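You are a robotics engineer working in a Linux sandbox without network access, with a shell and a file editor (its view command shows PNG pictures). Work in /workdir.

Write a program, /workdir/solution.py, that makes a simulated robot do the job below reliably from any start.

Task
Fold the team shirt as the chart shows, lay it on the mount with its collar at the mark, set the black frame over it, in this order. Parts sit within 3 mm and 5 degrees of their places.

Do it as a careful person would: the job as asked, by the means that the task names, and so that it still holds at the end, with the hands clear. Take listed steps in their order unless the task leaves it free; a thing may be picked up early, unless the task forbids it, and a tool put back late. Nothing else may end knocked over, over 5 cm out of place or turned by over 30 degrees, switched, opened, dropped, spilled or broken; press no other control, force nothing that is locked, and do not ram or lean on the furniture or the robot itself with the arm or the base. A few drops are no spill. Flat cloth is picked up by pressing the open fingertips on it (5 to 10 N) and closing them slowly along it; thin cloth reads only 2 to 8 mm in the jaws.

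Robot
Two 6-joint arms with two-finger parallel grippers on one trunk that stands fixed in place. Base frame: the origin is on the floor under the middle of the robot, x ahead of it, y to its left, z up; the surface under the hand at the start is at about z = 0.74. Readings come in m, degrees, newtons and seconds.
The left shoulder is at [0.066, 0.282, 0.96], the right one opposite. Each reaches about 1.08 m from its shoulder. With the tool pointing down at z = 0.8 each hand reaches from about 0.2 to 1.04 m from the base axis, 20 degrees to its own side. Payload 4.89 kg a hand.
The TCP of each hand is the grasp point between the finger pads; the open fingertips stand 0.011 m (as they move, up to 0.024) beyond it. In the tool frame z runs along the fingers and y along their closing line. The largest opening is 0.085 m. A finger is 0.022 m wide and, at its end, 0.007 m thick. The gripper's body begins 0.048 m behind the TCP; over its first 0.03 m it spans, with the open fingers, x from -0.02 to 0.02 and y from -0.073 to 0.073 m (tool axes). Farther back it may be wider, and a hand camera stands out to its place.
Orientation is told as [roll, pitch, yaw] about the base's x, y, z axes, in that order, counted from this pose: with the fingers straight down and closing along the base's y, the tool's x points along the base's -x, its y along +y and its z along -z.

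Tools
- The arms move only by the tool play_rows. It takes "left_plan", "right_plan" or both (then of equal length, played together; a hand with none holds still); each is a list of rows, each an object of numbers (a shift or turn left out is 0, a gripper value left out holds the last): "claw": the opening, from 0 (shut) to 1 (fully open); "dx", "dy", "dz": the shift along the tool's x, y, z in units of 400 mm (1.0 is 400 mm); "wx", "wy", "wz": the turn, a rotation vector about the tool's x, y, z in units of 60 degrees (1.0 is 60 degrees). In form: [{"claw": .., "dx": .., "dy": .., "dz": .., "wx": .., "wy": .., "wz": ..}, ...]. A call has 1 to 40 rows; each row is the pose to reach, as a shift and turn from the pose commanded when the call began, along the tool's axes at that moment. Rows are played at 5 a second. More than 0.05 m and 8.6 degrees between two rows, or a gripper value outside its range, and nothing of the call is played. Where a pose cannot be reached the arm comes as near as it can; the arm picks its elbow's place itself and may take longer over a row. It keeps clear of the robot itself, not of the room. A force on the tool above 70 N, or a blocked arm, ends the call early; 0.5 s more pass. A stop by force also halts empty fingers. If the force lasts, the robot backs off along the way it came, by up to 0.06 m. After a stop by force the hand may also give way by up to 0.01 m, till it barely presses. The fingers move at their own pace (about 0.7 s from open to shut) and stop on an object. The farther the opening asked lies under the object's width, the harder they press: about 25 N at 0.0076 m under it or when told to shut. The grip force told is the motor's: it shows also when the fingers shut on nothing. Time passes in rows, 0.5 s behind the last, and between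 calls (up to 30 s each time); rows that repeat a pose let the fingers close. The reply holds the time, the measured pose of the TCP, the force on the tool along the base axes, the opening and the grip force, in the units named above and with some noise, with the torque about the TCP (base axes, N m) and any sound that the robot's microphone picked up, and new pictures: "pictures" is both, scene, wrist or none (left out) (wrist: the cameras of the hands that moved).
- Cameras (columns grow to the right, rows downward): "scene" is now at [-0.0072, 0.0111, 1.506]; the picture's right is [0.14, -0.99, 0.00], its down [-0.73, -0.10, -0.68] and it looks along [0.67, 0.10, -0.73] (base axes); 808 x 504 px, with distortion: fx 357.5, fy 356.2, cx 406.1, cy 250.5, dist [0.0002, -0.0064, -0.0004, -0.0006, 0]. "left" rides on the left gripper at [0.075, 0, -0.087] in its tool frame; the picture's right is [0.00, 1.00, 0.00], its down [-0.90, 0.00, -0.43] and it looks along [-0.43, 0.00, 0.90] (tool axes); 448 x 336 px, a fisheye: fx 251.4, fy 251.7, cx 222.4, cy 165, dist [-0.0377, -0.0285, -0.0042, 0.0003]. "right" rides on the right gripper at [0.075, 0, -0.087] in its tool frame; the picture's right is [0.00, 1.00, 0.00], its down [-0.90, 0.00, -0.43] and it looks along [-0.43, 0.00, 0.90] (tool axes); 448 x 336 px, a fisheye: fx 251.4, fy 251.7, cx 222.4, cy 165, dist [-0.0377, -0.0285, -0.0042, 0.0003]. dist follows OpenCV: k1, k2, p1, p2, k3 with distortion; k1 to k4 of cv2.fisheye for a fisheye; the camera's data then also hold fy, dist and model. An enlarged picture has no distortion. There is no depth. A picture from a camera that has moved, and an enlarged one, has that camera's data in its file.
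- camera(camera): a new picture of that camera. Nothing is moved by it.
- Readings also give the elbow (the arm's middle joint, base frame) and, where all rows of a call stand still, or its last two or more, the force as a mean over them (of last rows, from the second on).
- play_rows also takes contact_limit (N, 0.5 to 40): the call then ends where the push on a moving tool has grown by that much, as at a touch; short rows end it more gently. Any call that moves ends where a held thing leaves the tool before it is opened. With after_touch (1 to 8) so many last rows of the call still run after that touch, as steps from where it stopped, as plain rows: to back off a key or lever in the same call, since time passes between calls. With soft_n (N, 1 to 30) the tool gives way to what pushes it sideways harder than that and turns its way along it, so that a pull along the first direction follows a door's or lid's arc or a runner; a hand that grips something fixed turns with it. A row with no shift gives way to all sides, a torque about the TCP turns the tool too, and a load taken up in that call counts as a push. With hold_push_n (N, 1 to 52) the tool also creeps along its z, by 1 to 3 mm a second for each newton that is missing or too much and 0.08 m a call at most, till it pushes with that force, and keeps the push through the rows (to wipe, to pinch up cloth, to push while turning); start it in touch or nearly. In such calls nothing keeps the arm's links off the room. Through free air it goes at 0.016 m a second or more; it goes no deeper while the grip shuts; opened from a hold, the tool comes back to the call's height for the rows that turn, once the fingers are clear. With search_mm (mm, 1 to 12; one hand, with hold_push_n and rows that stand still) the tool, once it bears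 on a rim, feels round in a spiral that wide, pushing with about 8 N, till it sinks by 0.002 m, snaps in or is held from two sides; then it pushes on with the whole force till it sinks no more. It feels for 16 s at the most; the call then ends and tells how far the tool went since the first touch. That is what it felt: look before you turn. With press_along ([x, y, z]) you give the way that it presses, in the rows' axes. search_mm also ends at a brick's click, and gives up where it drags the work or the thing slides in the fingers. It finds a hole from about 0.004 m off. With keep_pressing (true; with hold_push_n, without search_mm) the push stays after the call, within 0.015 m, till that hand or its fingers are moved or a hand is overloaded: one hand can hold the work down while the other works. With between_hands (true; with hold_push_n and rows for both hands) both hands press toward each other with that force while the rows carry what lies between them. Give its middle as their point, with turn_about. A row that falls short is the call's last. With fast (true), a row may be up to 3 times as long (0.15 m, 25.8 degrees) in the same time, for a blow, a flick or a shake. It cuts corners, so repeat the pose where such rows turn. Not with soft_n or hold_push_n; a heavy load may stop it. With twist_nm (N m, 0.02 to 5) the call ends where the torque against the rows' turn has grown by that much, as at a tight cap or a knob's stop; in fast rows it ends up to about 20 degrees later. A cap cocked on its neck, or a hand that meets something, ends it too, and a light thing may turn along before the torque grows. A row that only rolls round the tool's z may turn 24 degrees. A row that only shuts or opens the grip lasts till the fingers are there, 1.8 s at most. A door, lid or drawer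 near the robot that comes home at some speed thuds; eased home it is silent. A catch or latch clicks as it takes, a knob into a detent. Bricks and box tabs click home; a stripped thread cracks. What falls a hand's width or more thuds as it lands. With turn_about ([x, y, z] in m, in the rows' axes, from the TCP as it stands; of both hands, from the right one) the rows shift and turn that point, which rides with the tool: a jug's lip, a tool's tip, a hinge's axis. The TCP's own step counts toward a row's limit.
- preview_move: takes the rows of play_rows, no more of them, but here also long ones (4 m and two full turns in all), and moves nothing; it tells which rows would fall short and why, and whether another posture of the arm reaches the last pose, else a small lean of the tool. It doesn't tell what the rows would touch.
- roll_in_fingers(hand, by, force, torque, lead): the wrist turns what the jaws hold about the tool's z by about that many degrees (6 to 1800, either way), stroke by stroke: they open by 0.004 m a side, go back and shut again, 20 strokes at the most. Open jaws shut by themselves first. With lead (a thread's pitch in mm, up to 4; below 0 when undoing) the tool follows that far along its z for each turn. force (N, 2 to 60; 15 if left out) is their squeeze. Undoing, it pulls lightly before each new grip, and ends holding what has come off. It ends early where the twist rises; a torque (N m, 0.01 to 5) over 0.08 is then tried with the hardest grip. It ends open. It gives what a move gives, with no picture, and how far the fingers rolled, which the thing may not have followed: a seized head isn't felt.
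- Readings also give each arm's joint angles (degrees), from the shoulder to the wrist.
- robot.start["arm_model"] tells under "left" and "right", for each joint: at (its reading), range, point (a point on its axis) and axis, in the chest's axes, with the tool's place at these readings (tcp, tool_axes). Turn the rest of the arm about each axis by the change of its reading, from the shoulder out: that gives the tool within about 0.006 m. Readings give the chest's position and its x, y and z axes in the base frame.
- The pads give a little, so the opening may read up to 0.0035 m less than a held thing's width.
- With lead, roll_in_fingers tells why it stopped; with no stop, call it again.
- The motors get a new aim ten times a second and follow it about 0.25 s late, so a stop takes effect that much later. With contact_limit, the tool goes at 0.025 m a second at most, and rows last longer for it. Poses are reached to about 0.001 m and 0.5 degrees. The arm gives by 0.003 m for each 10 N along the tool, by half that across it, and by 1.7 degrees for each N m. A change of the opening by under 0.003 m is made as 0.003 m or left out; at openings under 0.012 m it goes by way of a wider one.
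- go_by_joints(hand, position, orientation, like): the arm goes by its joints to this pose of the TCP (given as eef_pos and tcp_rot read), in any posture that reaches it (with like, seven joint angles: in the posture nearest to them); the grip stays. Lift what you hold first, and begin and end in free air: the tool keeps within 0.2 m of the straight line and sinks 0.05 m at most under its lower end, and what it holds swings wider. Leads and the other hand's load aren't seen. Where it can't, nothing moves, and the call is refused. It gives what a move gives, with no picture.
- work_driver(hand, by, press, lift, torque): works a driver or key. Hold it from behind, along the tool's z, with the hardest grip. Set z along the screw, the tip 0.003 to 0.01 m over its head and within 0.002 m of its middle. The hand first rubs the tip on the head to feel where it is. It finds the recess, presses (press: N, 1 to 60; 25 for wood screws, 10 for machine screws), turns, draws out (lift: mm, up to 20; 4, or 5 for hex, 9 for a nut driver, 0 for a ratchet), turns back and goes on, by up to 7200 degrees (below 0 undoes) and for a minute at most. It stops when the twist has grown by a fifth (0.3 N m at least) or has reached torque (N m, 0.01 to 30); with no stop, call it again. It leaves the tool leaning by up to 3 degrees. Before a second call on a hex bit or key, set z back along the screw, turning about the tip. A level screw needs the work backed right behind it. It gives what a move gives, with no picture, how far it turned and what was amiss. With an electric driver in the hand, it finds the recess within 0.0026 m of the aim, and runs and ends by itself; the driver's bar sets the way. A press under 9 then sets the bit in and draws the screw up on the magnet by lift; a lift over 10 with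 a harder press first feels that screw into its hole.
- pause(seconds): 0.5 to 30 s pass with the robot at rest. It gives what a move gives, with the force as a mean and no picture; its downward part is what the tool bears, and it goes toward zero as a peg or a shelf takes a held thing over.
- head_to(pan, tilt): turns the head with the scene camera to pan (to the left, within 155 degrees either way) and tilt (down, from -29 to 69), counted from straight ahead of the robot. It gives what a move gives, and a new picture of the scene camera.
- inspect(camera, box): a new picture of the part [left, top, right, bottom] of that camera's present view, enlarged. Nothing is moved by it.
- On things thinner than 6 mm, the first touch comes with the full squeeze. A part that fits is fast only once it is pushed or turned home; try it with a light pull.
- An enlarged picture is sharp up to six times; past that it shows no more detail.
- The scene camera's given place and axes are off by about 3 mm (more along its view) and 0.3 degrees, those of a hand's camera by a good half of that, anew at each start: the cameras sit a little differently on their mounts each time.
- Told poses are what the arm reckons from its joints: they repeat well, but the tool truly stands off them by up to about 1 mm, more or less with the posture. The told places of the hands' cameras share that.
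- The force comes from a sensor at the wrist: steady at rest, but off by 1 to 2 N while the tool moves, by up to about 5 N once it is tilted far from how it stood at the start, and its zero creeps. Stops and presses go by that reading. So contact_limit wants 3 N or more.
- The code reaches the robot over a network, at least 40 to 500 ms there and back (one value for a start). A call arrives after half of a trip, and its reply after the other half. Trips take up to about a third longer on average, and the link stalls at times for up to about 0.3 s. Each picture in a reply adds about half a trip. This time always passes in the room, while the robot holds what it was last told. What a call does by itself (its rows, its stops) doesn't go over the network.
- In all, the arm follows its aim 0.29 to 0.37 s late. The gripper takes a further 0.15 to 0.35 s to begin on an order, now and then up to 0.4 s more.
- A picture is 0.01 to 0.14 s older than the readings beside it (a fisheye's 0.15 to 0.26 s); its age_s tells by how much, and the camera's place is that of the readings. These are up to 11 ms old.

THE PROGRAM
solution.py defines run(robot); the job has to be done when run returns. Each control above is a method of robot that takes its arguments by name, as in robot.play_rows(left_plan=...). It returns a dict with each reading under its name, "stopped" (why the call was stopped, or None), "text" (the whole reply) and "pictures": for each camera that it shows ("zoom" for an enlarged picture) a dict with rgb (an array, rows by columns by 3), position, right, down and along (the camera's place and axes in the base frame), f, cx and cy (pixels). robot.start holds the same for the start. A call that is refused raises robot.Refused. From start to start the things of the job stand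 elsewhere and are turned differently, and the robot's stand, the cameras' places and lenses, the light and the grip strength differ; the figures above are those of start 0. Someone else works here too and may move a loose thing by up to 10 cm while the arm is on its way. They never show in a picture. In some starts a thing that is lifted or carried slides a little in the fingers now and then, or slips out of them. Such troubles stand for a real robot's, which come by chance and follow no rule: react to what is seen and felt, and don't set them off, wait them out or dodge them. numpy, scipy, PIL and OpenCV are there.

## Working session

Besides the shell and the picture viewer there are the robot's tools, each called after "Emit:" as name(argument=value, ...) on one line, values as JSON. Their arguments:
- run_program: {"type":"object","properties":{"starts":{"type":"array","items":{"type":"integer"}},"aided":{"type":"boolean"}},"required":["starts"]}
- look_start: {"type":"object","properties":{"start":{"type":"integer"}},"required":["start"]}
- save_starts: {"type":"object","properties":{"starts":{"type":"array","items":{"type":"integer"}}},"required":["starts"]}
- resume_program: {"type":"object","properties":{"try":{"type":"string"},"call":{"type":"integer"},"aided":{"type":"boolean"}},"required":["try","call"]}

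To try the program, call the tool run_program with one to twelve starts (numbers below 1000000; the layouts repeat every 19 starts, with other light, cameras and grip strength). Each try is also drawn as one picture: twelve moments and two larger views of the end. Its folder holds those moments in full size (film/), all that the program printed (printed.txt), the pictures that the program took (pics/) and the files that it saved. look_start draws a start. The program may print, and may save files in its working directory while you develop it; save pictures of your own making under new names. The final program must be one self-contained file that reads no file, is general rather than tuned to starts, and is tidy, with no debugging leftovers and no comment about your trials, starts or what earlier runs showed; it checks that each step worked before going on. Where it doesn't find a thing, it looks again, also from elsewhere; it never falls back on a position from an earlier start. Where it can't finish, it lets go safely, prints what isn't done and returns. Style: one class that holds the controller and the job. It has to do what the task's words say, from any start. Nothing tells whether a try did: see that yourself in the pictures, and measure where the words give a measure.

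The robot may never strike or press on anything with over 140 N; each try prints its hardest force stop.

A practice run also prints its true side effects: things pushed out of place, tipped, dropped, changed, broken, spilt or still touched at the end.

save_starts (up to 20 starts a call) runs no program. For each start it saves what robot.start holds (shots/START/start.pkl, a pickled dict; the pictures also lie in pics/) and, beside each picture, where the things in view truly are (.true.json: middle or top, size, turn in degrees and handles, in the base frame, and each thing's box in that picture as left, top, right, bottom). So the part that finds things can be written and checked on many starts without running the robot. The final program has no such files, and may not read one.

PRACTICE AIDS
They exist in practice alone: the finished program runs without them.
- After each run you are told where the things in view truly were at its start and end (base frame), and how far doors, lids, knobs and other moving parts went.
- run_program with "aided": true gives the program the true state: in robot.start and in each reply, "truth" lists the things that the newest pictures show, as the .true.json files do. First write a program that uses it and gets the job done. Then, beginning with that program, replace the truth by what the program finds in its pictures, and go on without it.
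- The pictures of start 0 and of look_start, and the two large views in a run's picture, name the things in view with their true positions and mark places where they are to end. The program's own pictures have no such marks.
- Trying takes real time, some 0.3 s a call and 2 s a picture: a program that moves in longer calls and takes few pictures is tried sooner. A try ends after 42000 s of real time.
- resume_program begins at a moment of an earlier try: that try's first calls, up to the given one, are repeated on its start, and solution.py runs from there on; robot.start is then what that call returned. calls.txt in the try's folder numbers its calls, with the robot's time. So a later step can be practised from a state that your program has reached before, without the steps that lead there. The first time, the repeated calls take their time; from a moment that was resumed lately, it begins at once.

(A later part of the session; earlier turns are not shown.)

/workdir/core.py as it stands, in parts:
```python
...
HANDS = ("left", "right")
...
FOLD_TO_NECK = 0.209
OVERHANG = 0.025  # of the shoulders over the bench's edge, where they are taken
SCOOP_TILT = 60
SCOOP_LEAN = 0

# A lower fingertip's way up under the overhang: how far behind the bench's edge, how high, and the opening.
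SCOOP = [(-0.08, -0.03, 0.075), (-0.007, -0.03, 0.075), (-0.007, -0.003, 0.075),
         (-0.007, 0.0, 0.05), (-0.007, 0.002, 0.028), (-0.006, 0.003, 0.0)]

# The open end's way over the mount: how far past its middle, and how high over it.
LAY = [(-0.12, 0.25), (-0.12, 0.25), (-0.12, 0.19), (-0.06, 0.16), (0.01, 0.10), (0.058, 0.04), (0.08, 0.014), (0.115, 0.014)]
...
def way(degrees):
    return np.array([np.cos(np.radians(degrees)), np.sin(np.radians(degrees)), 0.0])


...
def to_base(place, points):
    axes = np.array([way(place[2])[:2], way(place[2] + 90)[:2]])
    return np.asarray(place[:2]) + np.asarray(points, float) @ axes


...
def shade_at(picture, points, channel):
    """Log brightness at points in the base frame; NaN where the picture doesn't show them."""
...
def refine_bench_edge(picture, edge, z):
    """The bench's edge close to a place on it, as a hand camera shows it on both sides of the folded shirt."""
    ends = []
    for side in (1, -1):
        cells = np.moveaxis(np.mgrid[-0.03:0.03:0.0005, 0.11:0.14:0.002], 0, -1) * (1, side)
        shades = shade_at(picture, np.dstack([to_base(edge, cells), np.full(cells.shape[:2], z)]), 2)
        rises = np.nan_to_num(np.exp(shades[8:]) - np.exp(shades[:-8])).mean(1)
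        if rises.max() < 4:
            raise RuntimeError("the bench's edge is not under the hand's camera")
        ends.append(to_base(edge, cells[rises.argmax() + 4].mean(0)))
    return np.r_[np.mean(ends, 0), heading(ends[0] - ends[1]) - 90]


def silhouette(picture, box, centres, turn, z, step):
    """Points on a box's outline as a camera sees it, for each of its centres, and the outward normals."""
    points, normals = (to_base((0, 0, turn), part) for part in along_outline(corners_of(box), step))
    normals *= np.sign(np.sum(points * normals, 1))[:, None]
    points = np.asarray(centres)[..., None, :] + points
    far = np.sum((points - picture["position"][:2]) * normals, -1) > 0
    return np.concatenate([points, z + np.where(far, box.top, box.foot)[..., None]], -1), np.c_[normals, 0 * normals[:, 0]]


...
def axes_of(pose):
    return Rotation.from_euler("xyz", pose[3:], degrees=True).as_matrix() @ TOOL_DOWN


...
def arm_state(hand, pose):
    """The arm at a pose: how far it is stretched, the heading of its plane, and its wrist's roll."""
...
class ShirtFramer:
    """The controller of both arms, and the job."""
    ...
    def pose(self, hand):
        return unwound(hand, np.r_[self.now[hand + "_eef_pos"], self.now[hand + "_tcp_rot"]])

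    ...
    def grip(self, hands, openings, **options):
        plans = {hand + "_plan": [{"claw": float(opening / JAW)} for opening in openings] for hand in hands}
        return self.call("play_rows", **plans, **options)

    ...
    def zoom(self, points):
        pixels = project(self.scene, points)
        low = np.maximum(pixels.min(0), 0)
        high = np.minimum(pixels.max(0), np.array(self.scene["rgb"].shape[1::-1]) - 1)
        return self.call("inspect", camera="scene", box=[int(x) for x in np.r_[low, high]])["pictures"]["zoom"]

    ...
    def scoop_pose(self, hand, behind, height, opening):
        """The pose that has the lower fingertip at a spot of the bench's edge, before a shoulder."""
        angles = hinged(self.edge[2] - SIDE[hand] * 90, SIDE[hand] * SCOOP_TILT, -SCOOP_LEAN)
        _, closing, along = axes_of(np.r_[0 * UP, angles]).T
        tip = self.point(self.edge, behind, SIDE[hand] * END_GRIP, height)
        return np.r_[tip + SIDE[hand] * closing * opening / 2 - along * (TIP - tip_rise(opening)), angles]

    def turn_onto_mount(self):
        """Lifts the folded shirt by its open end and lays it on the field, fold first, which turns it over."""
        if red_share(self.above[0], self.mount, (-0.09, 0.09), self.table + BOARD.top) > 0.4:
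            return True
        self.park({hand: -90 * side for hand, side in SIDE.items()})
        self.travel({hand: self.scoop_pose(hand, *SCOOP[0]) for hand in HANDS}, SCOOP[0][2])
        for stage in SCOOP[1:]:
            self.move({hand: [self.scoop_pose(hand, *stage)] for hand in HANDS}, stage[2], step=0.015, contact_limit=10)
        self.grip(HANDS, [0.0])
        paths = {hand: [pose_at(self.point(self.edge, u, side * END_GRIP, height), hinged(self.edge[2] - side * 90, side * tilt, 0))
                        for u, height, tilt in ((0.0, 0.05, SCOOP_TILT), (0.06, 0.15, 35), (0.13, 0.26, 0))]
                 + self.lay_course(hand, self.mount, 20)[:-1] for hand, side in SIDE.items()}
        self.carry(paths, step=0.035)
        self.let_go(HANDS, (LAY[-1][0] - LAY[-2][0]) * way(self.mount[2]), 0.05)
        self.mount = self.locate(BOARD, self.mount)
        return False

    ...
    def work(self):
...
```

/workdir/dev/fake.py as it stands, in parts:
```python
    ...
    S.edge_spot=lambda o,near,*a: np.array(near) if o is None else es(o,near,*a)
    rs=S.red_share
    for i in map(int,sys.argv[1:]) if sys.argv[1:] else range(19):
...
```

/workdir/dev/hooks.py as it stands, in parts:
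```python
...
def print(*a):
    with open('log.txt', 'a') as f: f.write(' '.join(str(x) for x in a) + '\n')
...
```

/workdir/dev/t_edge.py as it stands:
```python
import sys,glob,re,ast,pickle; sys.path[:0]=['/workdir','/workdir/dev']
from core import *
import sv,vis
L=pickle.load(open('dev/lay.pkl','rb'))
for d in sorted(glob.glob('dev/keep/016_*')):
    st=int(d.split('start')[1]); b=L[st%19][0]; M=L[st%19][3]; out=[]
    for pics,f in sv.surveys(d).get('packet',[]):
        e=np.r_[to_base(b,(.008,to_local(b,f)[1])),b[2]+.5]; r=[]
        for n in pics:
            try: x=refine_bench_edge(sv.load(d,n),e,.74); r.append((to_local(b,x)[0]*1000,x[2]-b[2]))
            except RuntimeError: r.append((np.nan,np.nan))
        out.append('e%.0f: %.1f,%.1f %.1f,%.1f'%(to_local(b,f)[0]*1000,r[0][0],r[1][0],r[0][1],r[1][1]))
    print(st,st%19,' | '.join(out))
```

```bash
cd /workdir && for d in runs/018_*; do echo == $d; grep -e EDGE -e TRY -e TOUCH -e LOW -e Error $d/log.txt | cut -c1-170; grep -o 'ODD.\{0,170\}' $d/log.txt | head -3; done; python3 dev/mont.py 2 800 18:621:scene:-1 18:639:scene:-1
```

```text
== runs/018_start615
EDGE [0.4606 0.0005 7.0002] [array([0.4628, 0.0007, 6.8857]), array([0.4608, 0.0005, 6.8857])]
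TRY 40 0 True [43.7, 18.9, 0.0, 134.2, 181.2, 120.1, -46.8] [37.0, 18.9, 0.0, 138.5, 193.5, 109.0, -66.4]
TRY 50 0 False [47.4, 47.0, 0.0, 133.4, 214.5, 128.1, -47.9] [39.3, 47.5, 0.0, 138.1, 229.4, 113.6, -67.4]
TRY 60 0 False [47.4, 47.0, 0.0, 133.4, 214.5, 128.0, -47.9] [39.3, 47.5, 0.0, 138.1, 229.5, 113.7, -67.3]
TRY 70 0 False [47.4, 47.0, 0.0, 133.4, 214.5, 128.0, -47.9] [39.3, 47.5, 0.0, 138.1, 229.5, 113.7, -67.3]
TRY 80 0 False [47.4, 47.0, 0.0, 133.4, 214.5, 128.0, -47.9] [39.3, 47.5, 0.0, 138.1, 229.5, 113.7, -67.3]
TRY 60 15 False [47.4, 47.0, 0.0, 133.4, 214.5, 128.0, -47.9] [39.3, 47.5, 0.0, 138.1, 229.5, 113.7, -67.3]
TRY 70 15 False [47.4, 47.0, 0.0, 133.4, 214.5, 128.0, -47.9] [39.3, 47.5, 0.0, 138.1, 229.5, 113.7, -67.3]
TRY 80 15 False [47.4, 47.0, 0.0, 133.4, 214.5, 128.0, -47.9] [39.3, 47.5, 0.0, 138.1, 229.5, 113.7, -67.3]
TRY 50 0 False [47.4, 47.0, 0.0, 133.4, 214.5, 128.1, -47.9] [39.3, 47.7, 0.0, 138.0, 229.6, 113.7, -67.3]
TOUCH left [0.0015 0.0001] [-1.8, -1.8, 2.0]
LOW left [ 0.0076 -0.0001] [-1.4, -1.6, 0.5]
TOUCH right [0.0006 0.0004] [-2.1, 0.5, 0.9]
LOW right [0.0072 0.0002] [-2.1, -0.1, 0.4]
ODD ["left hand out of reach,approached as far as the arm can:row 3 (row 3: the arm would meet the robot's body; short by 0.009 m and 1.0 degr","right hand out of reach,appr
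ODD ["left hand out of reach,approached as far as the arm can:row 1 (row 1: the arm would meet the robot's body; short by 0.005 m and 5.0 degr","right hand out of reach,appr
ODD ["left hand out of reach,approached as far as the arm can:row 1 (row 1: the arm would meet the robot's body; short by 0.004 m and 5.0 degr","right hand out of reach,appr
== runs/018_start621
EDGE [ 0.4189 -0.      1.8266] [array([ 0.4139, -0.0002,  2.0558]), array([ 0.4154, -0.0002,  2.0558])]
TRY 40 0 True [46.4, 16.1, 0.0, 139.5, 184.5, 118.8, -49.2] [44.5, 16.1, 0.0, 140.9, 188.6, 116.0, -55.0]
TRY 50 0 False [50.3, 47.0, 0.0, 138.5, 220.8, 126.8, -49.7] [47.6, 46.9, 0.0, 140.2, 226.0, 122.0, -56.2]
TRY 60 0 False [50.2, 47.2, 0.0, 138.5, 221.0, 126.7, -49.7] [47.6, 46.9, 0.0, 140.2, 226.1, 122.0, -56.2]
TRY 70 0 False [50.2, 47.2, 0.0, 138.5, 221.0, 126.7, -49.7] [47.6, 46.9, 0.0, 140.2, 226.1, 122.0, -56.2]
TRY 80 0 False [50.2, 47.2, 0.0, 138.5, 221.0, 126.7, -49.7] [47.6, 46.9, 0.0, 140.2, 226.1, 122.0, -56.2]
TRY 60 15 False [50.3, 47.2, 0.0, 138.5, 221.0, 126.7, -49.7] [47.6, 46.9, 0.0, 140.2, 226.1, 122.0, -56.2]
TRY 70 15 False [50.2, 47.2, 0.0, 138.5, 221.0, 126.7, -49.7] [47.6, 46.9, 0.0, 140.2, 226.1, 122.0, -56.2]
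TRY 80 15 False [50.3, 47.2, 0.0, 138.5, 221.0, 126.7, -49.7] [47.6, 46.9, 0.0, 140.2, 226.1, 122.0, -56.2]
TRY 50 0 False [50.3, 47.2, 0.0, 138.5, 221.0, 126.7, -49.7] [47.6, 47.1, 0.0, 140.2, 226.2, 122.0, -56.2]
TOUCH left [ 0.0004 -0.0008] [-0.6, -0.4, 1.4]
LOW left [-0.0121  0.0002] [0.4, -0.4, 1.6]
TOUCH right [-0.0441  0.0004] [-1.3, -2.7, 0.2]
LOW right [-0.0441  0.0005] [-1.9, -2.6, 0.1]
ODD ["left hand out of reach,approached as far as the arm can:row 3 (row 3: the arm would meet the robot's body; short by 0.01 m and 1.0 degre","right hand out of reach,appr
ODD ["left hand out of reach,approached as far as the arm can:row 1 (row 1: the arm would meet the robot's body; short by 0.006 m and 5.0 degr","right hand out of reach,appr
ODD ["left hand out of reach,approached as far as the arm can:row 1 (row 1: the arm would meet the robot's body; short by 0.004 m and 5.0 degr","right hand out of reach,appr
== runs/018_start630
EDGE [ 0.4465  0.0599 -3.5859] [array([ 0.439 ,  0.0604, -3.8151]), array([ 0.4412,  0.0603, -3.7005])]
TRY 40 0 True [32.5, 14.4, 0.0, 147.5, 198.5, 108.2, -67.4] [50.2, 21.5, 0.0, 128.6, 176.3, 121.5, -43.6]
TRY 50 0 False [35.1, 48.8, 0.0, 146.5, 238.9, 112.9, -67.8] [53.8, 47.4, 0.0, 127.8, 207.6, 129.8, -44.6]
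TRY 60 0 False [35.1, 48.8, 0.0, 146.6, 239.0, 112.8, -67.8] [53.7, 47.4, 0.0, 127.9, 207.8, 129.7, -44.9]
TRY 70 0 False [35.1, 48.8, 0.0, 146.6, 239.0, 112.8, -67.8] [53.7, 47.4, 0.0, 127.9, 207.8, 129.7, -44.9]
TRY 80 0 False [35.1, 48.8, 0.0, 146.6, 239.0, 112.8, -67.8] [53.7, 47.4, 0.0, 127.9, 207.8, 129.7, -44.9]
TRY 60 15 False [35.1, 48.8, 0.0, 146.6, 239.0, 112.8, -67.8] [53.7, 47.4, 0.0, 127.9, 207.8, 129.7, -44.9]
TRY 70 15 False [35.1, 48.8, 0.0, 146.6, 239.0, 112.8, -67.8] [53.7, 47.4, 0.0, 127.9, 207.8, 129.7, -44.9]
TRY 80 15 False [35.1, 48.8, 0.0, 146.6, 239.0, 112.8, -67.8] [53.7, 47.4, 0.0, 127.9, 207.8, 129.7, -44.9]
TRY 50 0 False [35.1, 48.8, 0.0, 146.6, 239.0, 112.8, -67.8] [53.7, 47.4, 0.0, 127.9, 207.8, 129.7, -44.9]
TOUCH left [-0.0548  0.0002] [0.3, -0.7, -1.6]
LOW left [-0.0548  0.0002] [0.2, -0.6, -1.7]
TOUCH right [ 0.0005 -0.0003] [-1.0, -1.0, 0.2]
LOW right [0.0051 0.0004] [-0.1, -0.1, -0.8]
ODD ["left hand out of reach,approached as far as the arm can:row 3 (row 3: the arm would meet the robot's body; short by 0.021 m and 2.0 degr","right hand out of reach,appr
ODD ["left hand out of reach,approached as far as the arm can:row 1 (row 1: the arm would meet the robot's body; short by 0.011 m and 6.0 degr","right hand out of reach,appr
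ODD ["left hand out of reach,approached as far as the arm can:row 1 (row 1: the arm would meet the robot's body; short by 0.006 m and 5.0 degr","right hand out of reach,appr
== runs/018_start639
EDGE [0.5583 0.0599 3.0394] [array([0.5591, 0.0599, 3.154 ]), array([0.5651, 0.0602, 3.154 ])]
TRY 40 0 True [26.7, 21.8, 0.0, 132.9, 190.8, 108.9, -66.4] [36.8, 27.8, 0.0, 119.9, 182.3, 111.0, -62.8]
TRY 50 0 True [29.4, 51.6, 0.0, 131.6, 228.6, 114.4, -67.7] [39.3, 52.3, 0.0, 119.5, 216.4, 116.7, -65.1]
TRY 60 0 True [31.9, 59.5, 0.0, 129.7, 243.9, 119.7, -70.6] [41.8, 58.2, 0.0, 118.1, 229.4, 122.8, -68.0]
TRY 70 0 False [32.1, 60.2, 0.0, 129.5, 245.2, 120.1, -70.9] [42.0, 59.0, 0.0, 117.8, 230.7, 123.4, -68.5]
TRY 80 0 False [32.1, 60.2, 0.0, 129.4, 245.4, 120.2, -71.0] [42.0, 59.0, 0.0, 117.7, 230.9, 123.5, -68.6]
TRY 60 15 True [21.8, 62.7, 0.0, 134.4, 257.8, 96.9, -77.7] [33.9, 60.2, 0.0, 123.1, 243.7, 102.0, -75.0]
TRY 70 15 True [23.4, 70.6, 0.0, 130.7, 271.7, 99.8, -81.1] [35.5, 67.2, 0.0, 120.0, 257.0, 105.4, -78.8]
TRY 80 15 True [23.8, 71.3, 0.0, 130.0, 272.7, 100.4, -81.4] [36.3, 70.3, 0.0, 117.7, 262.4, 107.0, -81.3]
TRY 50 0 True [29.4, 51.8, 0.0, 131.7, 228.9, 114.4, -68.0] [39.5, 52.2, 0.0, 119.5, 215.8, 117.1, -64.9]
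TOUCH left [ 0.0002 -0.0005] [0.1, 0.4, -0.8]
LOW left [0.0068 0.0001] [-0.4, 0.5, -1.4]
TOUCH right [-0.0003 -0.0004] [1.7, -1.3, 0.8]
LOW right [ 0.0069 -0.0002] [2.1, -1.4, -0.8]
ODD ['left hand out of reach,approached as far as the arm can:row 2 (row 2: the arm would meet the other arm; short by 0.003 m and 4.0 degrees','right hand out of reach,appr
ODD ['stops so far:2','stopped in row 2 (left hand):the arm was blocked (arm near the other arm); the commanded pose is now the meas'] | l [0.5043,0.1264,0.7492] r[60.9,-0.1
ODD ['stops so far:2'] | l [0.5047,0.1293,0.7494] r[60.6,-7.4,-99.7] F[1.1,1.0,-0.3] w0.0752 g0.1 | r [0.5132,-0.015,0.7499] r[-60.9,-7.2,106.1] F[3.5,-0.9,1.0] w0.0752 g0.0
```

View /tmp/m.png

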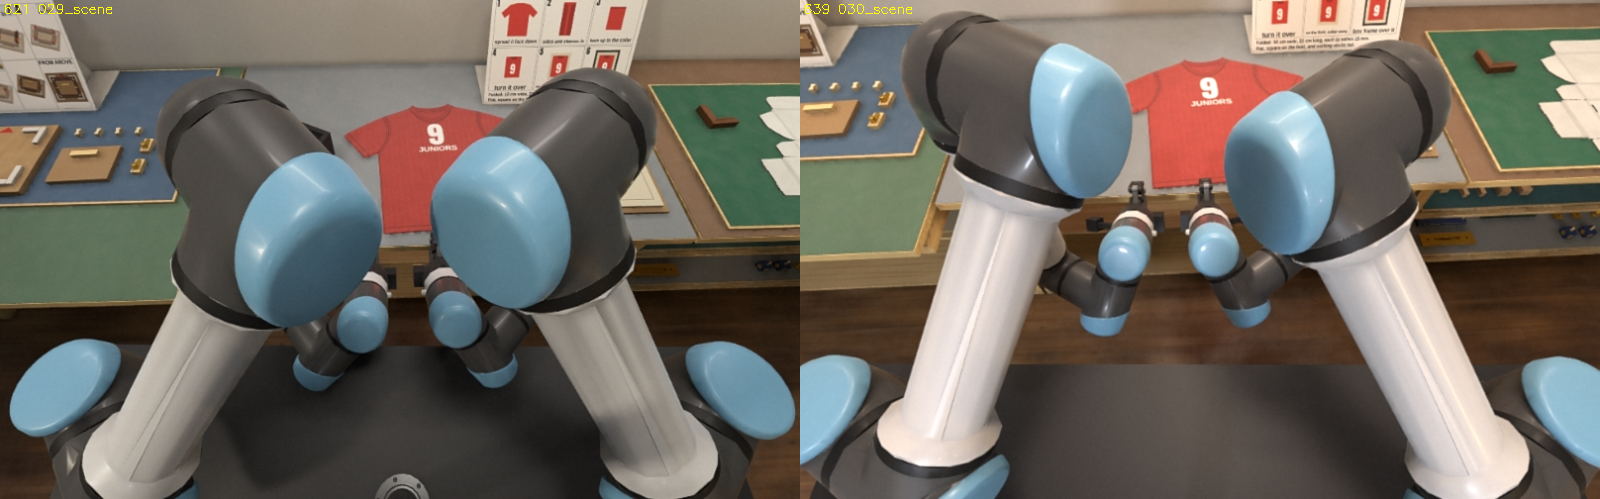

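```bash
cd /workdir && cat > dev/t_body.py <<'E'
import sys,glob,re,pickle; sys.path[:0]=['/workdir','/workdir/dev']
import core; from core import *
np.set_printoptions(precision=3,suppress=True,linewidth=200)
def w1(hand,pose):
    across,_,along=axes_of(pose).T; _,swing,_=arm_state(hand,pose)
    link=np.cross(along,way(swing+90)); link/=np.linalg.norm(link)
    w=pose[:3]-.242*along; return w-.1*link, w, swing
for st in (615,621,630,639):
    seen=set()
    for l in open(f'runs/018_start{st}/log.txt'):
        if 'dev' not in l: continue
        for h,p,r in re.findall(r'\| (\w) \[(.*?)\] r\[(.*?)\]',l):
            hand={'l':'left','r':'right'}[h]; pose=np.array(eval(p+','+r)); a=w1(hand,pose); k=(h,tuple(a[0].round(2)),'ODD' in l)
            if k not in seen and (a[0][0]<.19 or 'ODD' in l): seen.add(k); print(st,h,'X' if 'ODD' in l else ' ',pose[:4],a[0],round(a[2]))
j=ShirtFramer.__new__(ShirtFramer); j.table=.74
for edge in ((.414,0,2),(.414,-.08,2),(.44,.06,-3.6)):
  j.edge=np.array(edge)
  for core.SCOOP_TILT in (35,40,45):
    print(edge,core.SCOOP_TILT,[[round(w1(h,j.scoop_pose(h,-.02,-.018,.06))[0][0],3) for h in HANDS] for core.SCOOP_LEAN in (0,15,30)])
E
python3 dev/t_body.py | sed 's/np.float64//g'
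```

```text
615 l X [ 0.408  0.064  0.756 49.3  ] [0.17  0.102 0.858] -47
615 r X [  0.425  -0.074   0.766 -48.6  ] [ 0.189 -0.142  0.857] 39
615 l X [ 0.468  0.071  0.77  49.9  ] [0.225 0.1   0.863] -41
615 l X [ 0.474  0.071  0.747 50.   ] [0.231 0.099 0.84 ] -40
615 l X [ 0.449  0.069  0.749 50.   ] [0.207 0.101 0.843] -43
615 r X [  0.484  -0.066   0.77  -50.   ] [ 0.243 -0.128  0.853] 35
615 r X [  0.49   -0.065   0.747 -50.   ] [ 0.249 -0.126  0.83 ] 35
621 l   [ 0.371  0.068  0.874 39.9  ] [0.156 0.125 1.011] -46
621 r   [  0.376  -0.071   0.875 -40.1  ] [ 0.16  -0.135  1.007] 44
621 l X [ 0.367  0.068  0.759 49.2  ] [0.132 0.124 0.859] -50
621 r X [  0.371  -0.07    0.765 -48.7  ] [ 0.137 -0.137  0.862] 48
621 l   [ 0.413  0.069  0.77  50.   ] [0.173 0.117 0.863] -45
621 l X [ 0.426  0.069  0.77  50.   ] [0.185 0.115 0.862] -44
621 l X [ 0.413  0.069  0.766 50.1  ] [0.173 0.117 0.859] -45
621 r X [  0.386  -0.07    0.765 -49.2  ] [ 0.15  -0.134  0.859] 46
630 l   [ 0.403  0.132  0.874 40.3  ] [0.179 0.185 0.999] -32
630 r   [  0.395  -0.006   0.874 -40.1  ] [ 0.182 -0.064  1.015] 50
630 l X [ 0.399  0.133  0.769 48.2  ] [0.16  0.186 0.862] -35
630 r X [  0.39   -0.005   0.753 -49.5  ] [ 0.156 -0.062  0.857] 54
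630 l X [ 0.403  0.132  0.769 48.2  ] [0.164 0.185 0.862] -35
630 r X [  0.449  -0.01    0.77  -49.9  ] [ 0.21  -0.057  0.867] 48
630 r X [  0.437  -0.008   0.753 -50.1  ] [ 0.199 -0.057  0.85 ] 49
630 r X [  0.454  -0.009   0.749 -50.1  ] [ 0.214 -0.055  0.844] 47
639 l X [ 0.504  0.126  0.749 60.7  ] [0.246 0.145 0.785] -32
639 r X [  0.512  -0.012   0.75  -60.6  ] [ 0.258 -0.062  0.788] 42
639 l X [ 0.505  0.129  0.749 60.6  ] [0.254 0.198 0.78 ] -22
639 r X [  0.513  -0.015   0.75  -60.9  ] [ 0.273 -0.115  0.78 ] 34
639 l X [ 0.498  0.129  0.75  70.7  ] [0.244 0.194 0.736] -23
639 r X [  0.505  -0.017   0.75  -70.5  ] [ 0.261 -0.112  0.736] 36
639 l X [ 0.498  0.129  0.75  71.7  ] [0.244 0.192 0.731] -24
639 r X [  0.502  -0.016   0.75  -75.1  ] [ 0.259 -0.107  0.715] 36
639 l X [ 0.511  0.127  0.748 50.3  ] [0.264 0.151 0.832] -29
639 r X [  0.519  -0.011   0.748 -50.3  ] [ 0.278 -0.067  0.833] 39
639 l X [ 0.559  0.13   0.77  49.8  ] [0.312 0.149 0.855] -26
639 l X [ 0.572  0.129  0.769 49.7  ] [0.324 0.148 0.854] -25
639 l X [ 0.559  0.129  0.748 50.2  ] [0.312 0.15  0.831] -26
639 l X [ 0.578  0.13   0.747 50.1  ] [0.33  0.149 0.83 ] -25
639 l X [ 0.541  0.128  0.749 50.2  ] [0.294 0.15  0.832] -27
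639 r X [  0.567  -0.009   0.77  -49.8  ] [ 0.325 -0.061  0.856] 36
639 r X [  0.579  -0.009   0.77  -49.8  ] [ 0.337 -0.06   0.855] 35
639 r X [  0.567  -0.008   0.748 -50.4  ] [ 0.324 -0.06   0.831] 36
639 r X [  0.586  -0.008   0.747 -49.8  ] [ 0.343 -0.059  0.832] 35
639 r X [  0.549  -0.01    0.749 -50.4  ] [ 0.306 -0.063  0.833] 37
(0.414, 0, 2) 35 [[(0.2), (0.204)], [(0.202), (0.21)], [(0.213), (0.224)]]
(0.414, 0, 2) 40 [[(0.184), (0.189)], [(0.188), (0.197)], [(0.202), (0.213)]]
(0.414, 0, 2) 45 [[(0.17), (0.175)], [(0.176), (0.184)], [(0.192), (0.203)]]
(0.414, -0.08, 2) 35 [[(0.206), (0.197)], [(0.21), (0.202)], [(0.223), (0.214)]]
(0.414, -0.08, 2) 40 [[(0.191), (0.183)], [(0.195), (0.189)], [(0.211), (0.202)]]
(0.414, -0.08, 2) 45 [[(0.176), (0.169)], [(0.182), (0.177)], [(0.2), (0.191)]]
(0.44, 0.06, -3.6) 35 [[(0.226), (0.227)], [(0.233), (0.229)], [(0.247), (0.24)]]
(0.44, 0.06, -3.6) 40 [[(0.211), (0.211)], [(0.219), (0.215)], [(0.235), (0.229)]]
(0.44, 0.06, -3.6) 45 [[(0.198), (0.197)], [(0.207), (0.202)], [(0.224), (0.218)]]
```

```bash
cd /workdir && python3 - <<'E'
s=open('core.py').read()
def rep(a,b):
    global s
    assert s.count(a)==1,(s.count(a),a)
    s=s.replace(a,b)
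rep(s[s.index("    ends = []\n"):s.index("def silhouette(")],
'''    cells = np.moveaxis(np.mgrid[-0.03:0.03:0.0005, 0.11:0.14:0.002], 0, -1)
    points = to_base(edge, [cells, cells * (1, -1)])
    shades = shade_at(picture, np.insert(points, 2, z, -1), 2)
    rises = np.nan_to_num(shades[:, 8:] - shades[:, :-8]).mean(2).min(0)
    if rises.max() < 0.04:
        raise RuntimeError("the bench's edge is not under the hand's camera")
    return np.r_[to_base(edge, (cells[rises.argmax() + 5, 0, 0], 0)), edge[2]]


''')
rep("SCOOP_TILT = 60\nSCOOP_LEAN = 0\n","SCOOP_TILT = 42  # any more brings the wrists onto the robot's stand\n")
rep("-SCOOP_LEAN","0")
rep("OVERHANG = 0.025","OVERHANG = 0.018")
rep(s[s.index("SCOOP = [("):s.index("# The open end's way")],
'''SCOOP = [(-0.032, -0.018, 0.07), (-0.005, -0.018, 0.07), (-0.005, -0.014, 0.048), (-0.005, -0.007, 0.034), (-0.004, 0.0, 0.02)]

''')
rep('''stage[2], step=0.015, contact_limit=10)
        self.grip(HANDS, [0.0])''','''stage[2], step=0.02)
        self.grip(HANDS, [0.0])''')
rep("((0.0, 0.05, SCOOP_TILT), (0.06, 0.15, 35), (0.13, 0.26, 0))","((0.01, 0.05, SCOOP_TILT), (0.07, 0.15, 25), (0.14, 0.26, 0))")
open('core.py','w').write(s)
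E
python3 dev/t_edge.py | sed 's/ 0.5,0.5//g'
cat > dev/x9.py <<'E'
def dev(robot):
    global OVERHANG
    OVERHANG = (.012, .018, .025)[VAR % 3]
    print('variant', OVERHANG)
    J = ShirtFramer
    _carry, _move = J.carry, J.move
    def move(j, paths, opening=None, **o):
        if o.get('step') == .02 and opening in (.07, .02): o['pictures'] = 'wrist'
        return _move(j, paths, opening, **o)
    def snap(j):
        c = (j.pose('left') + j.pose('right'))[:3] / 2
        j.zoom([c + (0, .16, .05), c + (0, -.16, .05), np.r_[c[0] - .12, c[1], .74], np.r_[c[0] + .1, c[1], .74]])
    def carry(j, paths, **o):
        if o.get('step') != .035: return _carry(j, paths, **o)
        for a, b in ((0, 1), (1, 2), (2, 5), (5, 99)):
            _carry(j, {h: p[a:b] for h, p in paths.items()}, **o); snap(j)
    J.carry, J.move = carry, move
    J.set_frame = J.put_mount_back = lambda j: True
    J(robot).work()
E
python3 - <<'E'
s=open('/workdir/dev/fake.py').read()
s=s.replace("    rs=S.red_share","    S.refine_bench_edge=lambda p,e,z: e\n    rs=S.red_share")
open('/workdir/dev/fake.py','w').write(s)
E
python3 dev/fake.py; ./mk x9
```

```text
456 0 e127: -6.5,-3.5 | e127: -5.0,-7.0 | e127: -6.5,-5.5
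457 1 e107: 1.0,4.5 | e107: 1.5,4.0 | e107: 1.0,3.5
461 5 e131: 1.0,-0.5 | e131: 1.0,0.5
464 8 e125: -12.0,-4.0 | e126: -3.5,-4.5
467 11 e83: -3.0,1.0 | e83: -3.0,0.5 | e83: 1.0,-3.0 | e83: -2.5,1.0
471 15 e57: -6.5,-6.0 | e57: -6.5,-6.0 | e57: -6.0,-6.5
478 3 e126: 0.0,-5.5 | e126: -5.5,0.0
479 4 e120: -0.5,-5.5 | e120: -6.0,-0.5
486 11 e55: -4.5,-1.0 | e55: -4.5,-1.0 | e54: -1.0,-4.5
487 12 e64: -3.5,3.0 | e64: -4.0,3.0 | e64: -3.5,3.0
489 14 e88: -2.0,-5.0 | e88: -3.5,-4.5 | e88: -4.5,-2.5
493 18 e101: 0.0,-4.0 | e101: -0.5,-4.5 | e101: 0.0,-4.5
0 ; 416.8 ; [0,0] [-8,0] [0,-4] [0,0] slide-0.00 push[-0.01  0.07] [-11,0] drag carry[0,0] drag
1 ; 421.3 ; [0,0] [-24,0] [0,-4] [0,0] slide0.01 push[-0.03  0.2 ] [-11,0] drag carry[0,0] drag
2 ; 418.5 ; [0,0] [-20,0] [0,-4] [0,0] slide0.01 push[-0.03  0.18] [-11,0] drag carry[0,0] drag
3 ; 414.2 ; [0,0] [0,0] [0,0] [0,0] slide-0.00 push[-0.01  0.05] [-11,0] drag carry[0,0] drag
4 ; 419.3 ; [0,0] [0,0] [0,-28] [0,0] slide0.00 push[-0.01  0.05] [-11,0] drag carry[0,0] drag
5 ; 421.9 ; [0,0] [-4,0] [0,-20] [0,0] slide0.00 push[-0.01  0.06] [-11,0] drag carry[0,0] drag
6 ; 417.6 ; [0,0] [0,0] [0,-8] [0,0] slide0.00 push[-0.01  0.05] [-11,0] drag carry[0,0] drag
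7 ; 420.5 ; [0,0] [0,0] [0,-20] [0,0] slide-0.00 push[-0.    0.02] [-11,0] drag carry[0,0] drag
8 ; 421.7 ; [0,0] [0,0] [0,-32] [0,0] slide0.00 push[-0.    0.03] [-11,0] drag carry[0,0] drag
9 ; 418.5 ; [0,0] [-12,0] [0,-8] [0,0] slide0.00 push[-0.01  0.09] [-11,0] drag carry[0,0] drag
10 ; 418.3 ; [0,0] [0,0] [0,-16] [0,0] slide0.00 push[-0.01  0.05] [-11,0] drag carry[0,0] drag
11 ; 482.7 ; drag [-8,0] [0,-20] [0,-4] slide0.14 [0,0] slide0.15 push[-0.04  0.4 ] [-11,0] drag carry[0,0] drag
12 ; 423.4 ; [0,0] [-16,0] [0,-16] [0,0] slide0.05 push[-0.03  0.21] [-11,0] drag carry[0,0] drag
13 ; 419.6 ; [0,0] [-8,0] [0,0] [0,0] slide-0.00 push[-0.02  0.15] [-11,0] drag carry[0,0] drag
14 ; 421.7 ; [0,0] [-4,0] [0,-20] [0,0] slide0.00 push[-0.02  0.12] [-11,0] drag carry[0,0] drag
15 ; 449.7 ; [0,0] [-4,0] [0,-32] slide-0.13 [0,0] slide-0.05 push[-0.02  0.12] [-11,0] drag carry[0,0] drag
16 ; 417.3 ; [0,0] [-12,0] [0,-4] [0,0] slide0.00 push[-0.02  0.11] [-11,0] drag carry[0,0] drag
17 ; 418.3 ; [0,0] [-12,0] [0,-8] [0,0] slide0.00 push[-0.02  0.11] [-11,0] drag carry[0,0] drag
18 ; 422.7 ; [0,0] [-20,0] [0,-8] [0,0] slide0.03 push[-0.03  0.2 ] [-11,0] drag carry[0,0] drag
```

Emit:
run_program(starts=[684,695,697,699,704,707,715,721,727,730,725,736], aided=true)

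```text
start 684: the program ran to its end; ended at 425 s after 176 calls; force stops 0; side effects: none; picture: runs/019_start684/film.png
truly, at the start (base frame, m): red team shirt middle [0.732, 0.012, 0.742], its own corners (two of the hem, then the upper outer ends) [[0.499, 0.178, 0.742], [0.5, -0.155, 0.742], [0.847, -0.24, 0.743], [0.845, 0.265, 0.743]], the middle of its top edge [0.934, 0.013, 0.742], 100% lying open; black box frame middle [0.742, 0.494, 0.78], turned -162.0 degrees; shirt mount middle [0.656, -0.415, 0.748], turned -93.0 degrees
truly, at the end (base frame, m): red team shirt middle [0.641, -0.342, 0.768], its own corners (two of the hem, then the upper outer ends) [[0.758, -0.334, 0.777], [0.753, -0.367, 0.776], [0.646, -0.269, 0.767], [0.635, -0.376, 0.776]], the middle of its top edge [0.738, -0.345, 0.775], 25% lying open; black box frame middle [0.742, 0.494, 0.78], turned -162.0 degrees
truly, parts that move: white mailer left inner wall turns from 90 (shut) to 0 (open) degrees: -0 at the start, -0 to -0 on the way, -0 at the end; white mailer left wall top turns from 90 (shut) to 0 (open) degrees: -0 at the start, -0 to -0 on the way, -0 at the end; white mailer left outer wall turns from 90 (shut) to 0 (open) degrees: 0 at the start, 0 to 0 on the way, 0 at the end; white mailer left back ear turns from 90 (shut) to 0 (open) degrees: 0 at the start, 0 to 0 on the way, 0 at the end; white mailer left lid wing turns from 90 (shut) to 0 (open) degrees: 0 at the start, 0 to 0 on the way, 0 at the end

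start 695: the program ran to its end; ended at 462 s after 192 calls; force stops 0; side effects: none; picture: runs/019_start695/film.png
truly, at the start (base frame, m): red team shirt middle [0.834, -0.197, 0.742], its own corners (two of the hem, then the upper outer ends) [[0.61, -0.02, 0.742], [0.595, -0.352, 0.742], [0.937, -0.454, 0.743], [0.96, 0.05, 0.743]], the middle of its top edge [1.037, -0.206, 0.742], 100% lying open; black box frame middle [0.825, 0.265, 0.78], turned 164.0 degrees
truly, at the end (base frame, m): red team shirt middle [0.685, 0.049, 0.752], its own corners (two of the hem, then the upper outer ends) [[0.581, 0.087, 0.743], [0.557, 0.03, 0.731], [0.684, 0.119, 0.754], [0.676, -0.019, 0.75]], the middle of its top edge [0.58, 0.058, 0.741], 24% lying open; black box frame middle [0.795, 0.332, 0.78], turned 163.0 degrees

start 697: the program ran to its end; ended at 418 s after 175 calls; force stops 0; side effects: none; picture: runs/019_start697/film.png
truly, at the start (base frame, m): red team shirt middle [0.692, -0.099, 0.742], its own corners (two of the hem, then the upper outer ends) [[0.446, 0.047, 0.742], [0.475, -0.285, 0.742], [0.828, -0.341, 0.743], [0.784, 0.162, 0.743]], the middle of its top edge [0.894, -0.082, 0.742], 100% lying open; black box frame middle [0.656, 0.374, 0.78], turned 154.0 degrees; shirt mount middle [0.652, -0.531, 0.748], turned -88.0 degrees
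truly, at the end (base frame, m): red team shirt middle [0.623, -0.383, 0.768], its own corners (two of the hem, then the upper outer ends) [[0.736, -0.354, 0.766], [0.729, -0.431, 0.768], [0.62, -0.31, 0.766], [0.62, -0.403, 0.78]], the middle of its top edge [0.721, -0.38, 0.764], 26% lying open; black box frame middle [0.656, 0.374, 0.78], turned 154.0 degrees; brass clip middle [0.647, 0.699, 0.763], turned -88.0 degrees; shirt mount middle [0.633, -0.382, 0.748], turned -88.0 degrees
truly, parts that move: white mailer left inner wall turns from 90 (shut) to 0 (open) degrees: -0 at the start, -0 to -0 on the way, -0 at the end; white mailer left back ear turns from 90 (shut) to 0 (open) degrees: 0 at the start, 0 to 0 on the way, 0 at the end

start 699: the program ran to its end; ended at 490 s after 192 calls; force stops 0; side effects: none; picture: runs/019_start699/film.png
truly, at the start (base frame, m): red team shirt middle [0.83, 0.134, 0.742], its own corners (two of the hem, then the upper outer ends) [[0.573, 0.259, 0.742], [0.63, -0.069, 0.742], [0.986, -0.095, 0.743], [0.9, 0.402, 0.743]], the middle of its top edge [1.03, 0.168, 0.742], 100% lying open; black box frame middle [0.694, 0.605, 0.78], turned -160.0 degrees; shirt mount middle [0.826, -0.3, 0.748], turned -83.0 degrees
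truly, at the end (base frame, m): red team shirt middle [0.791, -0.192, 0.77], its own corners (two of the hem, then the upper outer ends) [[0.892, -0.149, 0.775], [0.89, -0.207, 0.778], [0.79, -0.113, 0.773], [0.793, -0.21, 0.776]], the middle of its top edge [0.887, -0.187, 0.774], 24% lying open; black box frame middle [0.694, 0.605, 0.78], turned -160.0 degrees
truly, parts that move: white mailer left inner wall turns from 90 (shut) to 0 (open) degrees: -0 at the start, -0 to -0 on the way, -0 at the end; white mailer left wall top turns from 90 (shut) to 0 (open) degrees: -0 at the start, -0 to -0 on the way, -0 at the end; white mailer left outer wall turns from 90 (shut) to 0 (open) degrees: 0 at the start, 0 to 0 on the way, 0 at the end; white mailer left back ear turns from 90 (shut) to 0 (open) degrees: 0 at the start, 0 to 0 on the way, 0 at the end; white mailer left front ear turns from 90 (shut) to 0 (open) degrees: 0 at the start, 0 to 0 on the way, 0 at the end; white mailer left lid wing turns from 90 (shut) to 0 (open) degrees: 0 at the start, 0 to 0 on the way, 0 at the end

start 704: the program ran to its end; ended at 484 s after 184 calls; force stops 0; side effects: none; picture: runs/019_start704/film.png
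truly, at the start (base frame, m): red team shirt middle [0.781, -0.074, 0.742], its own corners (two of the hem, then the upper outer ends) [[0.557, 0.103, 0.742], [0.542, -0.23, 0.742], [0.885, -0.331, 0.743], [0.907, 0.173, 0.743]], the middle of its top edge [0.983, -0.083, 0.742], 100% lying open; black box frame middle [0.775, 0.411, 0.78], turned -169.0 degrees; shirt mount middle [0.686, -0.497, 0.748], turned -95.0 degrees; shirt chart middle [1.045, -0.481, 0.873], turned -95.0 degrees
truly, at the end (base frame, m): red team shirt middle [0.68, -0.285, 0.768], its own corners (two of the hem, then the upper outer ends) [[0.803, -0.264, 0.773], [0.804, -0.338, 0.771], [0.687, -0.211, 0.771], [0.664, -0.351, 0.771]], the middle of its top edge [0.774, -0.302, 0.768], 26% lying open; black box frame middle [0.775, 0.411, 0.78], turned -169.0 degrees
truly, parts that move: white mailer left inner wall turns from 90 (shut) to 0 (open) degrees: -0 at the start, -0 to -0 on the way, -0 at the end; white mailer left wall top turns from 90 (shut) to 0 (open) degrees: -0 at the start, -0 to -0 on the way, -0 at the end; white mailer left outer wall turns from 90 (shut) to 0 (open) degrees: 0 at the start, 0 to 0 on the way, 0 at the end; white mailer left back ear turns from 90 (shut) to 0 (open) degrees: 0 at the start, 0 to 0 on the way, 0 at the end; white mailer left front ear turns from 90 (shut) to 0 (open) degrees: 0 at the start, 0 to 0 on the way, 0 at the end; white mailer left lid wing turns from 90 (shut) to 0 (open) degrees: 0 at the start, 0 to 0 on the way, 0 at the end

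start 707: the program ran to its end; ended at 488 s after 203 calls; force stops 0; side effects: none; picture: runs/019_start707/film.png
truly, at the start (base frame, m): red team shirt middle [0.753, 0.114, 0.742], its own corners (two of the hem, then the upper outer ends) [[0.497, 0.239, 0.742], [0.553, -0.089, 0.742], [0.909, -0.116, 0.743], [0.824, 0.382, 0.743]], the middle of its top edge [0.953, 0.148, 0.742], 100% lying open; black box frame middle [0.629, 0.537, 0.78], turned -80.0 degrees; shirt mount middle [0.749, -0.32, 0.748], turned -83.0 degrees
truly, at the end (base frame, m): red team shirt middle [0.725, -0.281, 0.768], its own corners (two of the hem, then the upper outer ends) [[0.824, -0.245, 0.778], [0.856, -0.304, 0.774], [0.71, -0.212, 0.766], [0.724, -0.327, 0.773]], the middle of its top edge [0.814, -0.272, 0.766], 28% lying open; black box frame middle [0.629, 0.537, 0.78], turned -80.0 degrees
truly, parts that move: white mailer left inner wall turns from 90 (shut) to 0 (open) degrees: -0 at the start, -0 to -0 on the way, -0 at the end; white mailer left wall top turns from 90 (shut) to 0 (open) degrees: -0 at the start, -0 to -0 on the way, -0 at the end; white mailer left outer wall turns from 90 (shut) to 0 (open) degrees: 0 at the start, 0 to 0 on the way, 0 at the end; white mailer left back ear turns from 90 (shut) to 0 (open) degrees: 0 at the start, 0 to 0 on the way, 0 at the end; white mailer left front ear turns from 90 (shut) to 0 (open) degrees: 0 at the start, 0 to 0 on the way, 0 at the end; white mailer left lid wing turns from 90 (shut) to 0 (open) degrees: 0 at the start, 0 to 0 on the way, 0 at the end

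start 715: the program ran to its end; ended at 402 s after 175 calls; force stops 0; side effects: none; picture: runs/019_start715/film.png
truly, at the start (base frame, m): red team shirt middle [0.823, -0.032, 0.742], its own corners (two of the hem, then the upper outer ends) [[0.573, 0.108, 0.742], [0.611, -0.223, 0.742], [0.965, -0.269, 0.743], [0.908, 0.232, 0.743]], the middle of its top edge [1.024, -0.009, 0.742], 100% lying open; black box frame middle [0.821, 0.475, 0.78], turned -50.0 degrees
truly, at the end (base frame, m): red team shirt middle [0.765, -0.219, 0.769], its own corners (two of the hem, then the upper outer ends) [[0.865, -0.181, 0.764], [0.875, -0.237, 0.773], [0.76, -0.151, 0.77], [0.761, -0.239, 0.769]], the middle of its top edge [0.867, -0.217, 0.765], 25% lying open; black box frame middle [0.821, 0.475, 0.78], turned -50.0 degrees
truly, parts that move: white mailer left inner wall turns from 90 (shut) to 0 (open) degrees: -0 at the start, -0 to -0 on the way, -0 at the end; white mailer left wall top turns from 90 (shut) to 0 (open) degrees: -0 at the start, -0 to -0 on the way, -0 at the end; white mailer left outer wall turns from 90 (shut) to 0 (open) degrees: 0 at the start, 0 to 0 on the way, 0 at the end; white mailer left back ear turns from 90 (shut) to 0 (open) degrees: 0 at the start, 0 to 0 on the way, 0 at the end; white mailer left front ear turns from 90 (shut) to 0 (open) degrees: 0 at the start, 0 to 0 on the way, 0 at the end; white mailer left lid wing turns from 90 (shut) to 0 (open) degrees: 0 at the start, 0 to 0 on the way, 0 at the end

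start 721: the program ran to its end; ended at 534 s after 194 calls; force stops 0; side effects: none; picture: runs/019_start721/film.png
truly, at the start (base frame, m): red team shirt middle [0.748, -0.091, 0.742], its own corners (two of the hem, then the upper outer ends) [[0.512, 0.07, 0.742], [0.52, -0.262, 0.742], [0.868, -0.341, 0.743], [0.857, 0.164, 0.743]], the middle of its top edge [0.95, -0.087, 0.742], 100% lying open; black box frame middle [0.662, 0.394, 0.78], turned -14.0 degrees; shirt mount middle [0.741, -0.499, 0.748], turned -88.0 degrees
truly, at the end (base frame, m): red team shirt middle [0.707, -0.277, 0.768], its own corners (two of the hem, then the upper outer ends) [[0.826, -0.248, 0.77], [0.833, -0.294, 0.772], [0.703, -0.218, 0.765], [0.702, -0.304, 0.769]], the middle of its top edge [0.8, -0.273, 0.767], 26% lying open; black box frame middle [0.662, 0.394, 0.78], turned -14.0 degrees
truly, parts that move: white mailer left inner wall turns from 90 (shut) to 0 (open) degrees: -0 at the start, -0 to -0 on the way, -0 at the end; white mailer left wall top turns from 90 (shut) to 0 (open) degrees: -0 at the start, -0 to -0 on the way, -0 at the end; white mailer left outer wall turns from 90 (shut) to 0 (open) degrees: 0 at the start, 0 to 0 on the way, 0 at the end; white mailer left lid wing turns from 90 (shut) to 0 (open) degrees: 0 at the start, 0 to 0 on the way, 0 at the end

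start 727: the program ran to its end; ended at 440 s after 186 calls; force stops 0; side effects: none; picture: runs/019_start727/film.png
truly, at the start (base frame, m): red team shirt middle [0.763, 0.083, 0.742], its own corners (two of the hem, then the upper outer ends) [[0.52, 0.232, 0.742], [0.544, -0.1, 0.742], [0.896, -0.161, 0.743], [0.86, 0.343, 0.743]], the middle of its top edge [0.966, 0.097, 0.742], 100% lying open; black box frame middle [0.736, 0.557, 0.78], turned -51.0 degrees; shirt mount middle [0.717, -0.348, 0.748], turned -89.0 degrees
truly, at the end (base frame, m): red team shirt middle [0.691, -0.289, 0.769], its own corners (two of the hem, then the upper outer ends) [[0.813, -0.262, 0.772], [0.806, -0.309, 0.766], [0.678, -0.223, 0.765], [0.679, -0.308, 0.776]], the middle of its top edge [0.778, -0.285, 0.765], 27% lying open; black box frame middle [0.736, 0.557, 0.78], turned -51.0 degrees
truly, parts that move: white mailer left inner wall turns from 90 (shut) to 0 (open) degrees: -0 at the start, -0 to -0 on the way, -0 at the end; white mailer left wall top turns from 90 (shut) to 0 (open) degrees: -0 at the start, -0 to -0 on the way, -0 at the end; white mailer left outer wall turns from 90 (shut) to 0 (open) degrees: 0 at the start, 0 to 0 on the way, 0 at the end; white mailer left back ear turns from 90 (shut) to 0 (open) degrees: 0 at the start, 0 to 0 on the way, 0 at the end; white mailer left front ear turns from 90 (shut) to 0 (open) degrees: 0 at the start, 0 to 0 on the way, 0 at the end; white mailer left lid wing turns from 90 (shut) to 0 (open) degrees: 0 at the start, 0 to 0 on the way, 0 at the end

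start 730: the program ran to its end; ended at 469 s after 179 calls; force stops 0; side effects: none; picture: runs/019_start730/film.png
truly, at the start (base frame, m): red team shirt middle [0.752, 0.13, 0.742], its own corners (two of the hem, then the upper outer ends) [[0.499, 0.26, 0.742], [0.548, -0.069, 0.742], [0.903, -0.103, 0.743], [0.828, 0.396, 0.743]], the middle of its top edge [0.953, 0.16, 0.742], 100% lying open; black box frame middle [0.721, 0.566, 0.78], turned 95.0 degrees; shirt mount middle [0.74, -0.304, 0.748], turned -84.0 degrees
truly, at the end (base frame, m): red team shirt middle [0.726, -0.274, 0.771], its own corners (two of the hem, then the upper outer ends) [[0.829, -0.262, 0.768], [0.813, -0.304, 0.768], [0.722, -0.219, 0.771], [0.73, -0.337, 0.785]], the middle of its top edge [0.823, -0.256, 0.774], 24% lying open; black box frame middle [0.721, 0.566, 0.78], turned 95.0 degrees
truly, parts that move: white mailer left inner wall turns from 90 (shut) to 0 (open) degrees: -0 at the start, -0 to -0 on the way, -0 at the end; white mailer left wall top turns from 90 (shut) to 0 (open) degrees: -0 at the start, -0 to -0 on the way, -0 at the end; white mailer left outer wall turns from 90 (shut) to 0 (open) degrees: 0 at the start, 0 to 0 on the way, 0 at the end; white mailer left back ear turns from 90 (shut) to 0 (open) degrees: 0 at the start, 0 to 0 on the way, 0 at the end; white mailer left front ear turns from 90 (shut) to 0 (open) degrees: 0 at the start, 0 to 0 on the way, 0 at the end; white mailer left lid wing turns from 90 (shut) to 0 (open) degrees: 0 at the start, 0 to 0 on the way, 0 at the end

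start 725: the program ran to its end; ended at 402 s after 175 calls; force stops 0; side effects: none; picture: runs/019_start725/film.png
truly, at the start (base frame, m): red team shirt middle [0.712, 0.017, 0.742], its own corners (two of the hem, then the upper outer ends) [[0.481, 0.186, 0.742], [0.478, -0.147, 0.742], [0.824, -0.236, 0.743], [0.829, 0.268, 0.743]], the middle of its top edge [0.914, 0.015, 0.742], 100% lying open; black box frame middle [0.698, 0.44, 0.78], turned 83.0 degrees; shirt mount middle [0.631, -0.409, 0.748], turned -94.0 degrees; shirt chart middle [1.002, -0.382, 0.873], turned -94.0 degrees
truly, at the end (base frame, m): red team shirt middle [0.62, -0.358, 0.768], its own corners (two of the hem, then the upper outer ends) [[0.735, -0.343, 0.766], [0.734, -0.391, 0.77], [0.623, -0.287, 0.765], [0.615, -0.382, 0.775]], the middle of its top edge [0.718, -0.362, 0.764], 26% lying open; black box frame middle [0.698, 0.44, 0.78], turned 83.0 degrees; shirt mount middle [0.629, -0.358, 0.748], turned -93.0 degrees
truly, parts that move: white mailer left inner wall turns from 90 (shut) to 0 (open) degrees: -0 at the start, -0 to -0 on the way, -0 at the end; white mailer left wall top turns from 90 (shut) to 0 (open) degrees: -0 at the start, -0 to -0 on the way, -0 at the end; white mailer left outer wall turns from 90 (shut) to 0 (open) degrees: 0 at the start, 0 to 0 on the way, 0 at the end; white mailer left back ear turns from 90 (shut) to 0 (open) degrees: 0 at the start, 0 to 0 on the way, 0 at the end; white mailer left front ear turns from 90 (shut) to 0 (open) degrees: 0 at the start, 0 to 0 on the way, 0 at the end; white mailer left lid wing turns from 90 (shut) to 0 (open) degrees: 0 at the start, 0 to 0 on the way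, 0 at the end

start 736: the program ran to its end; ended at 472 s after 189 calls; force stops 0; side effects: none; picture: runs/019_start736/film.png
truly, at the start (base frame, m): red team shirt middle [0.776, 0.06, 0.742], its own corners (two of the hem, then the upper outer ends) [[0.52, 0.187, 0.742], [0.574, -0.141, 0.742], [0.93, -0.17, 0.743], [0.848, 0.328, 0.743]], the middle of its top edge [0.976, 0.093, 0.742], 100% lying open; black box frame middle [0.722, 0.523, 0.78], turned 163.0 degrees; shirt mount middle [0.769, -0.373, 0.748], turned -84.0 degrees
truly, at the end (base frame, m): red team shirt middle [0.728, -0.264, 0.768], its own corners (two of the hem, then the upper outer ends) [[0.839, -0.233, 0.768], [0.847, -0.269, 0.773], [0.714, -0.198, 0.765], [0.728, -0.284, 0.769]], the middle of its top edge [0.816, -0.248, 0.765], 27% lying open; black box frame middle [0.722, 0.523, 0.78], turned 163.0 degrees
truly, parts that move: white mailer left inner wall turns from 90 (shut) to 0 (open) degrees: -0 at the start, -0 to -0 on the way, -0 at the end; white mailer left wall top turns from 90 (shut) to 0 (open) degrees: -0 at the start, -0 to -0 on the way, -0 at the end; white mailer left outer wall turns from 90 (shut) to 0 (open) degrees: 0 at the start, 0 to 0 on the way, 0 at the end; white mailer left back ear turns from 90 (shut) to 0 (open) degrees: 0 at the start, 0 to 0 on the way, 0 at the end; white mailer left front ear turns from 90 (shut) to 0 (open) degrees: 0 at the start, 0 to 0 on the way, 0 at the end; white mailer left lid wing turns from 90 (shut) to 0 (open) degrees: 0 at the start, 0 to 0 on the way, 0 at the end
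```

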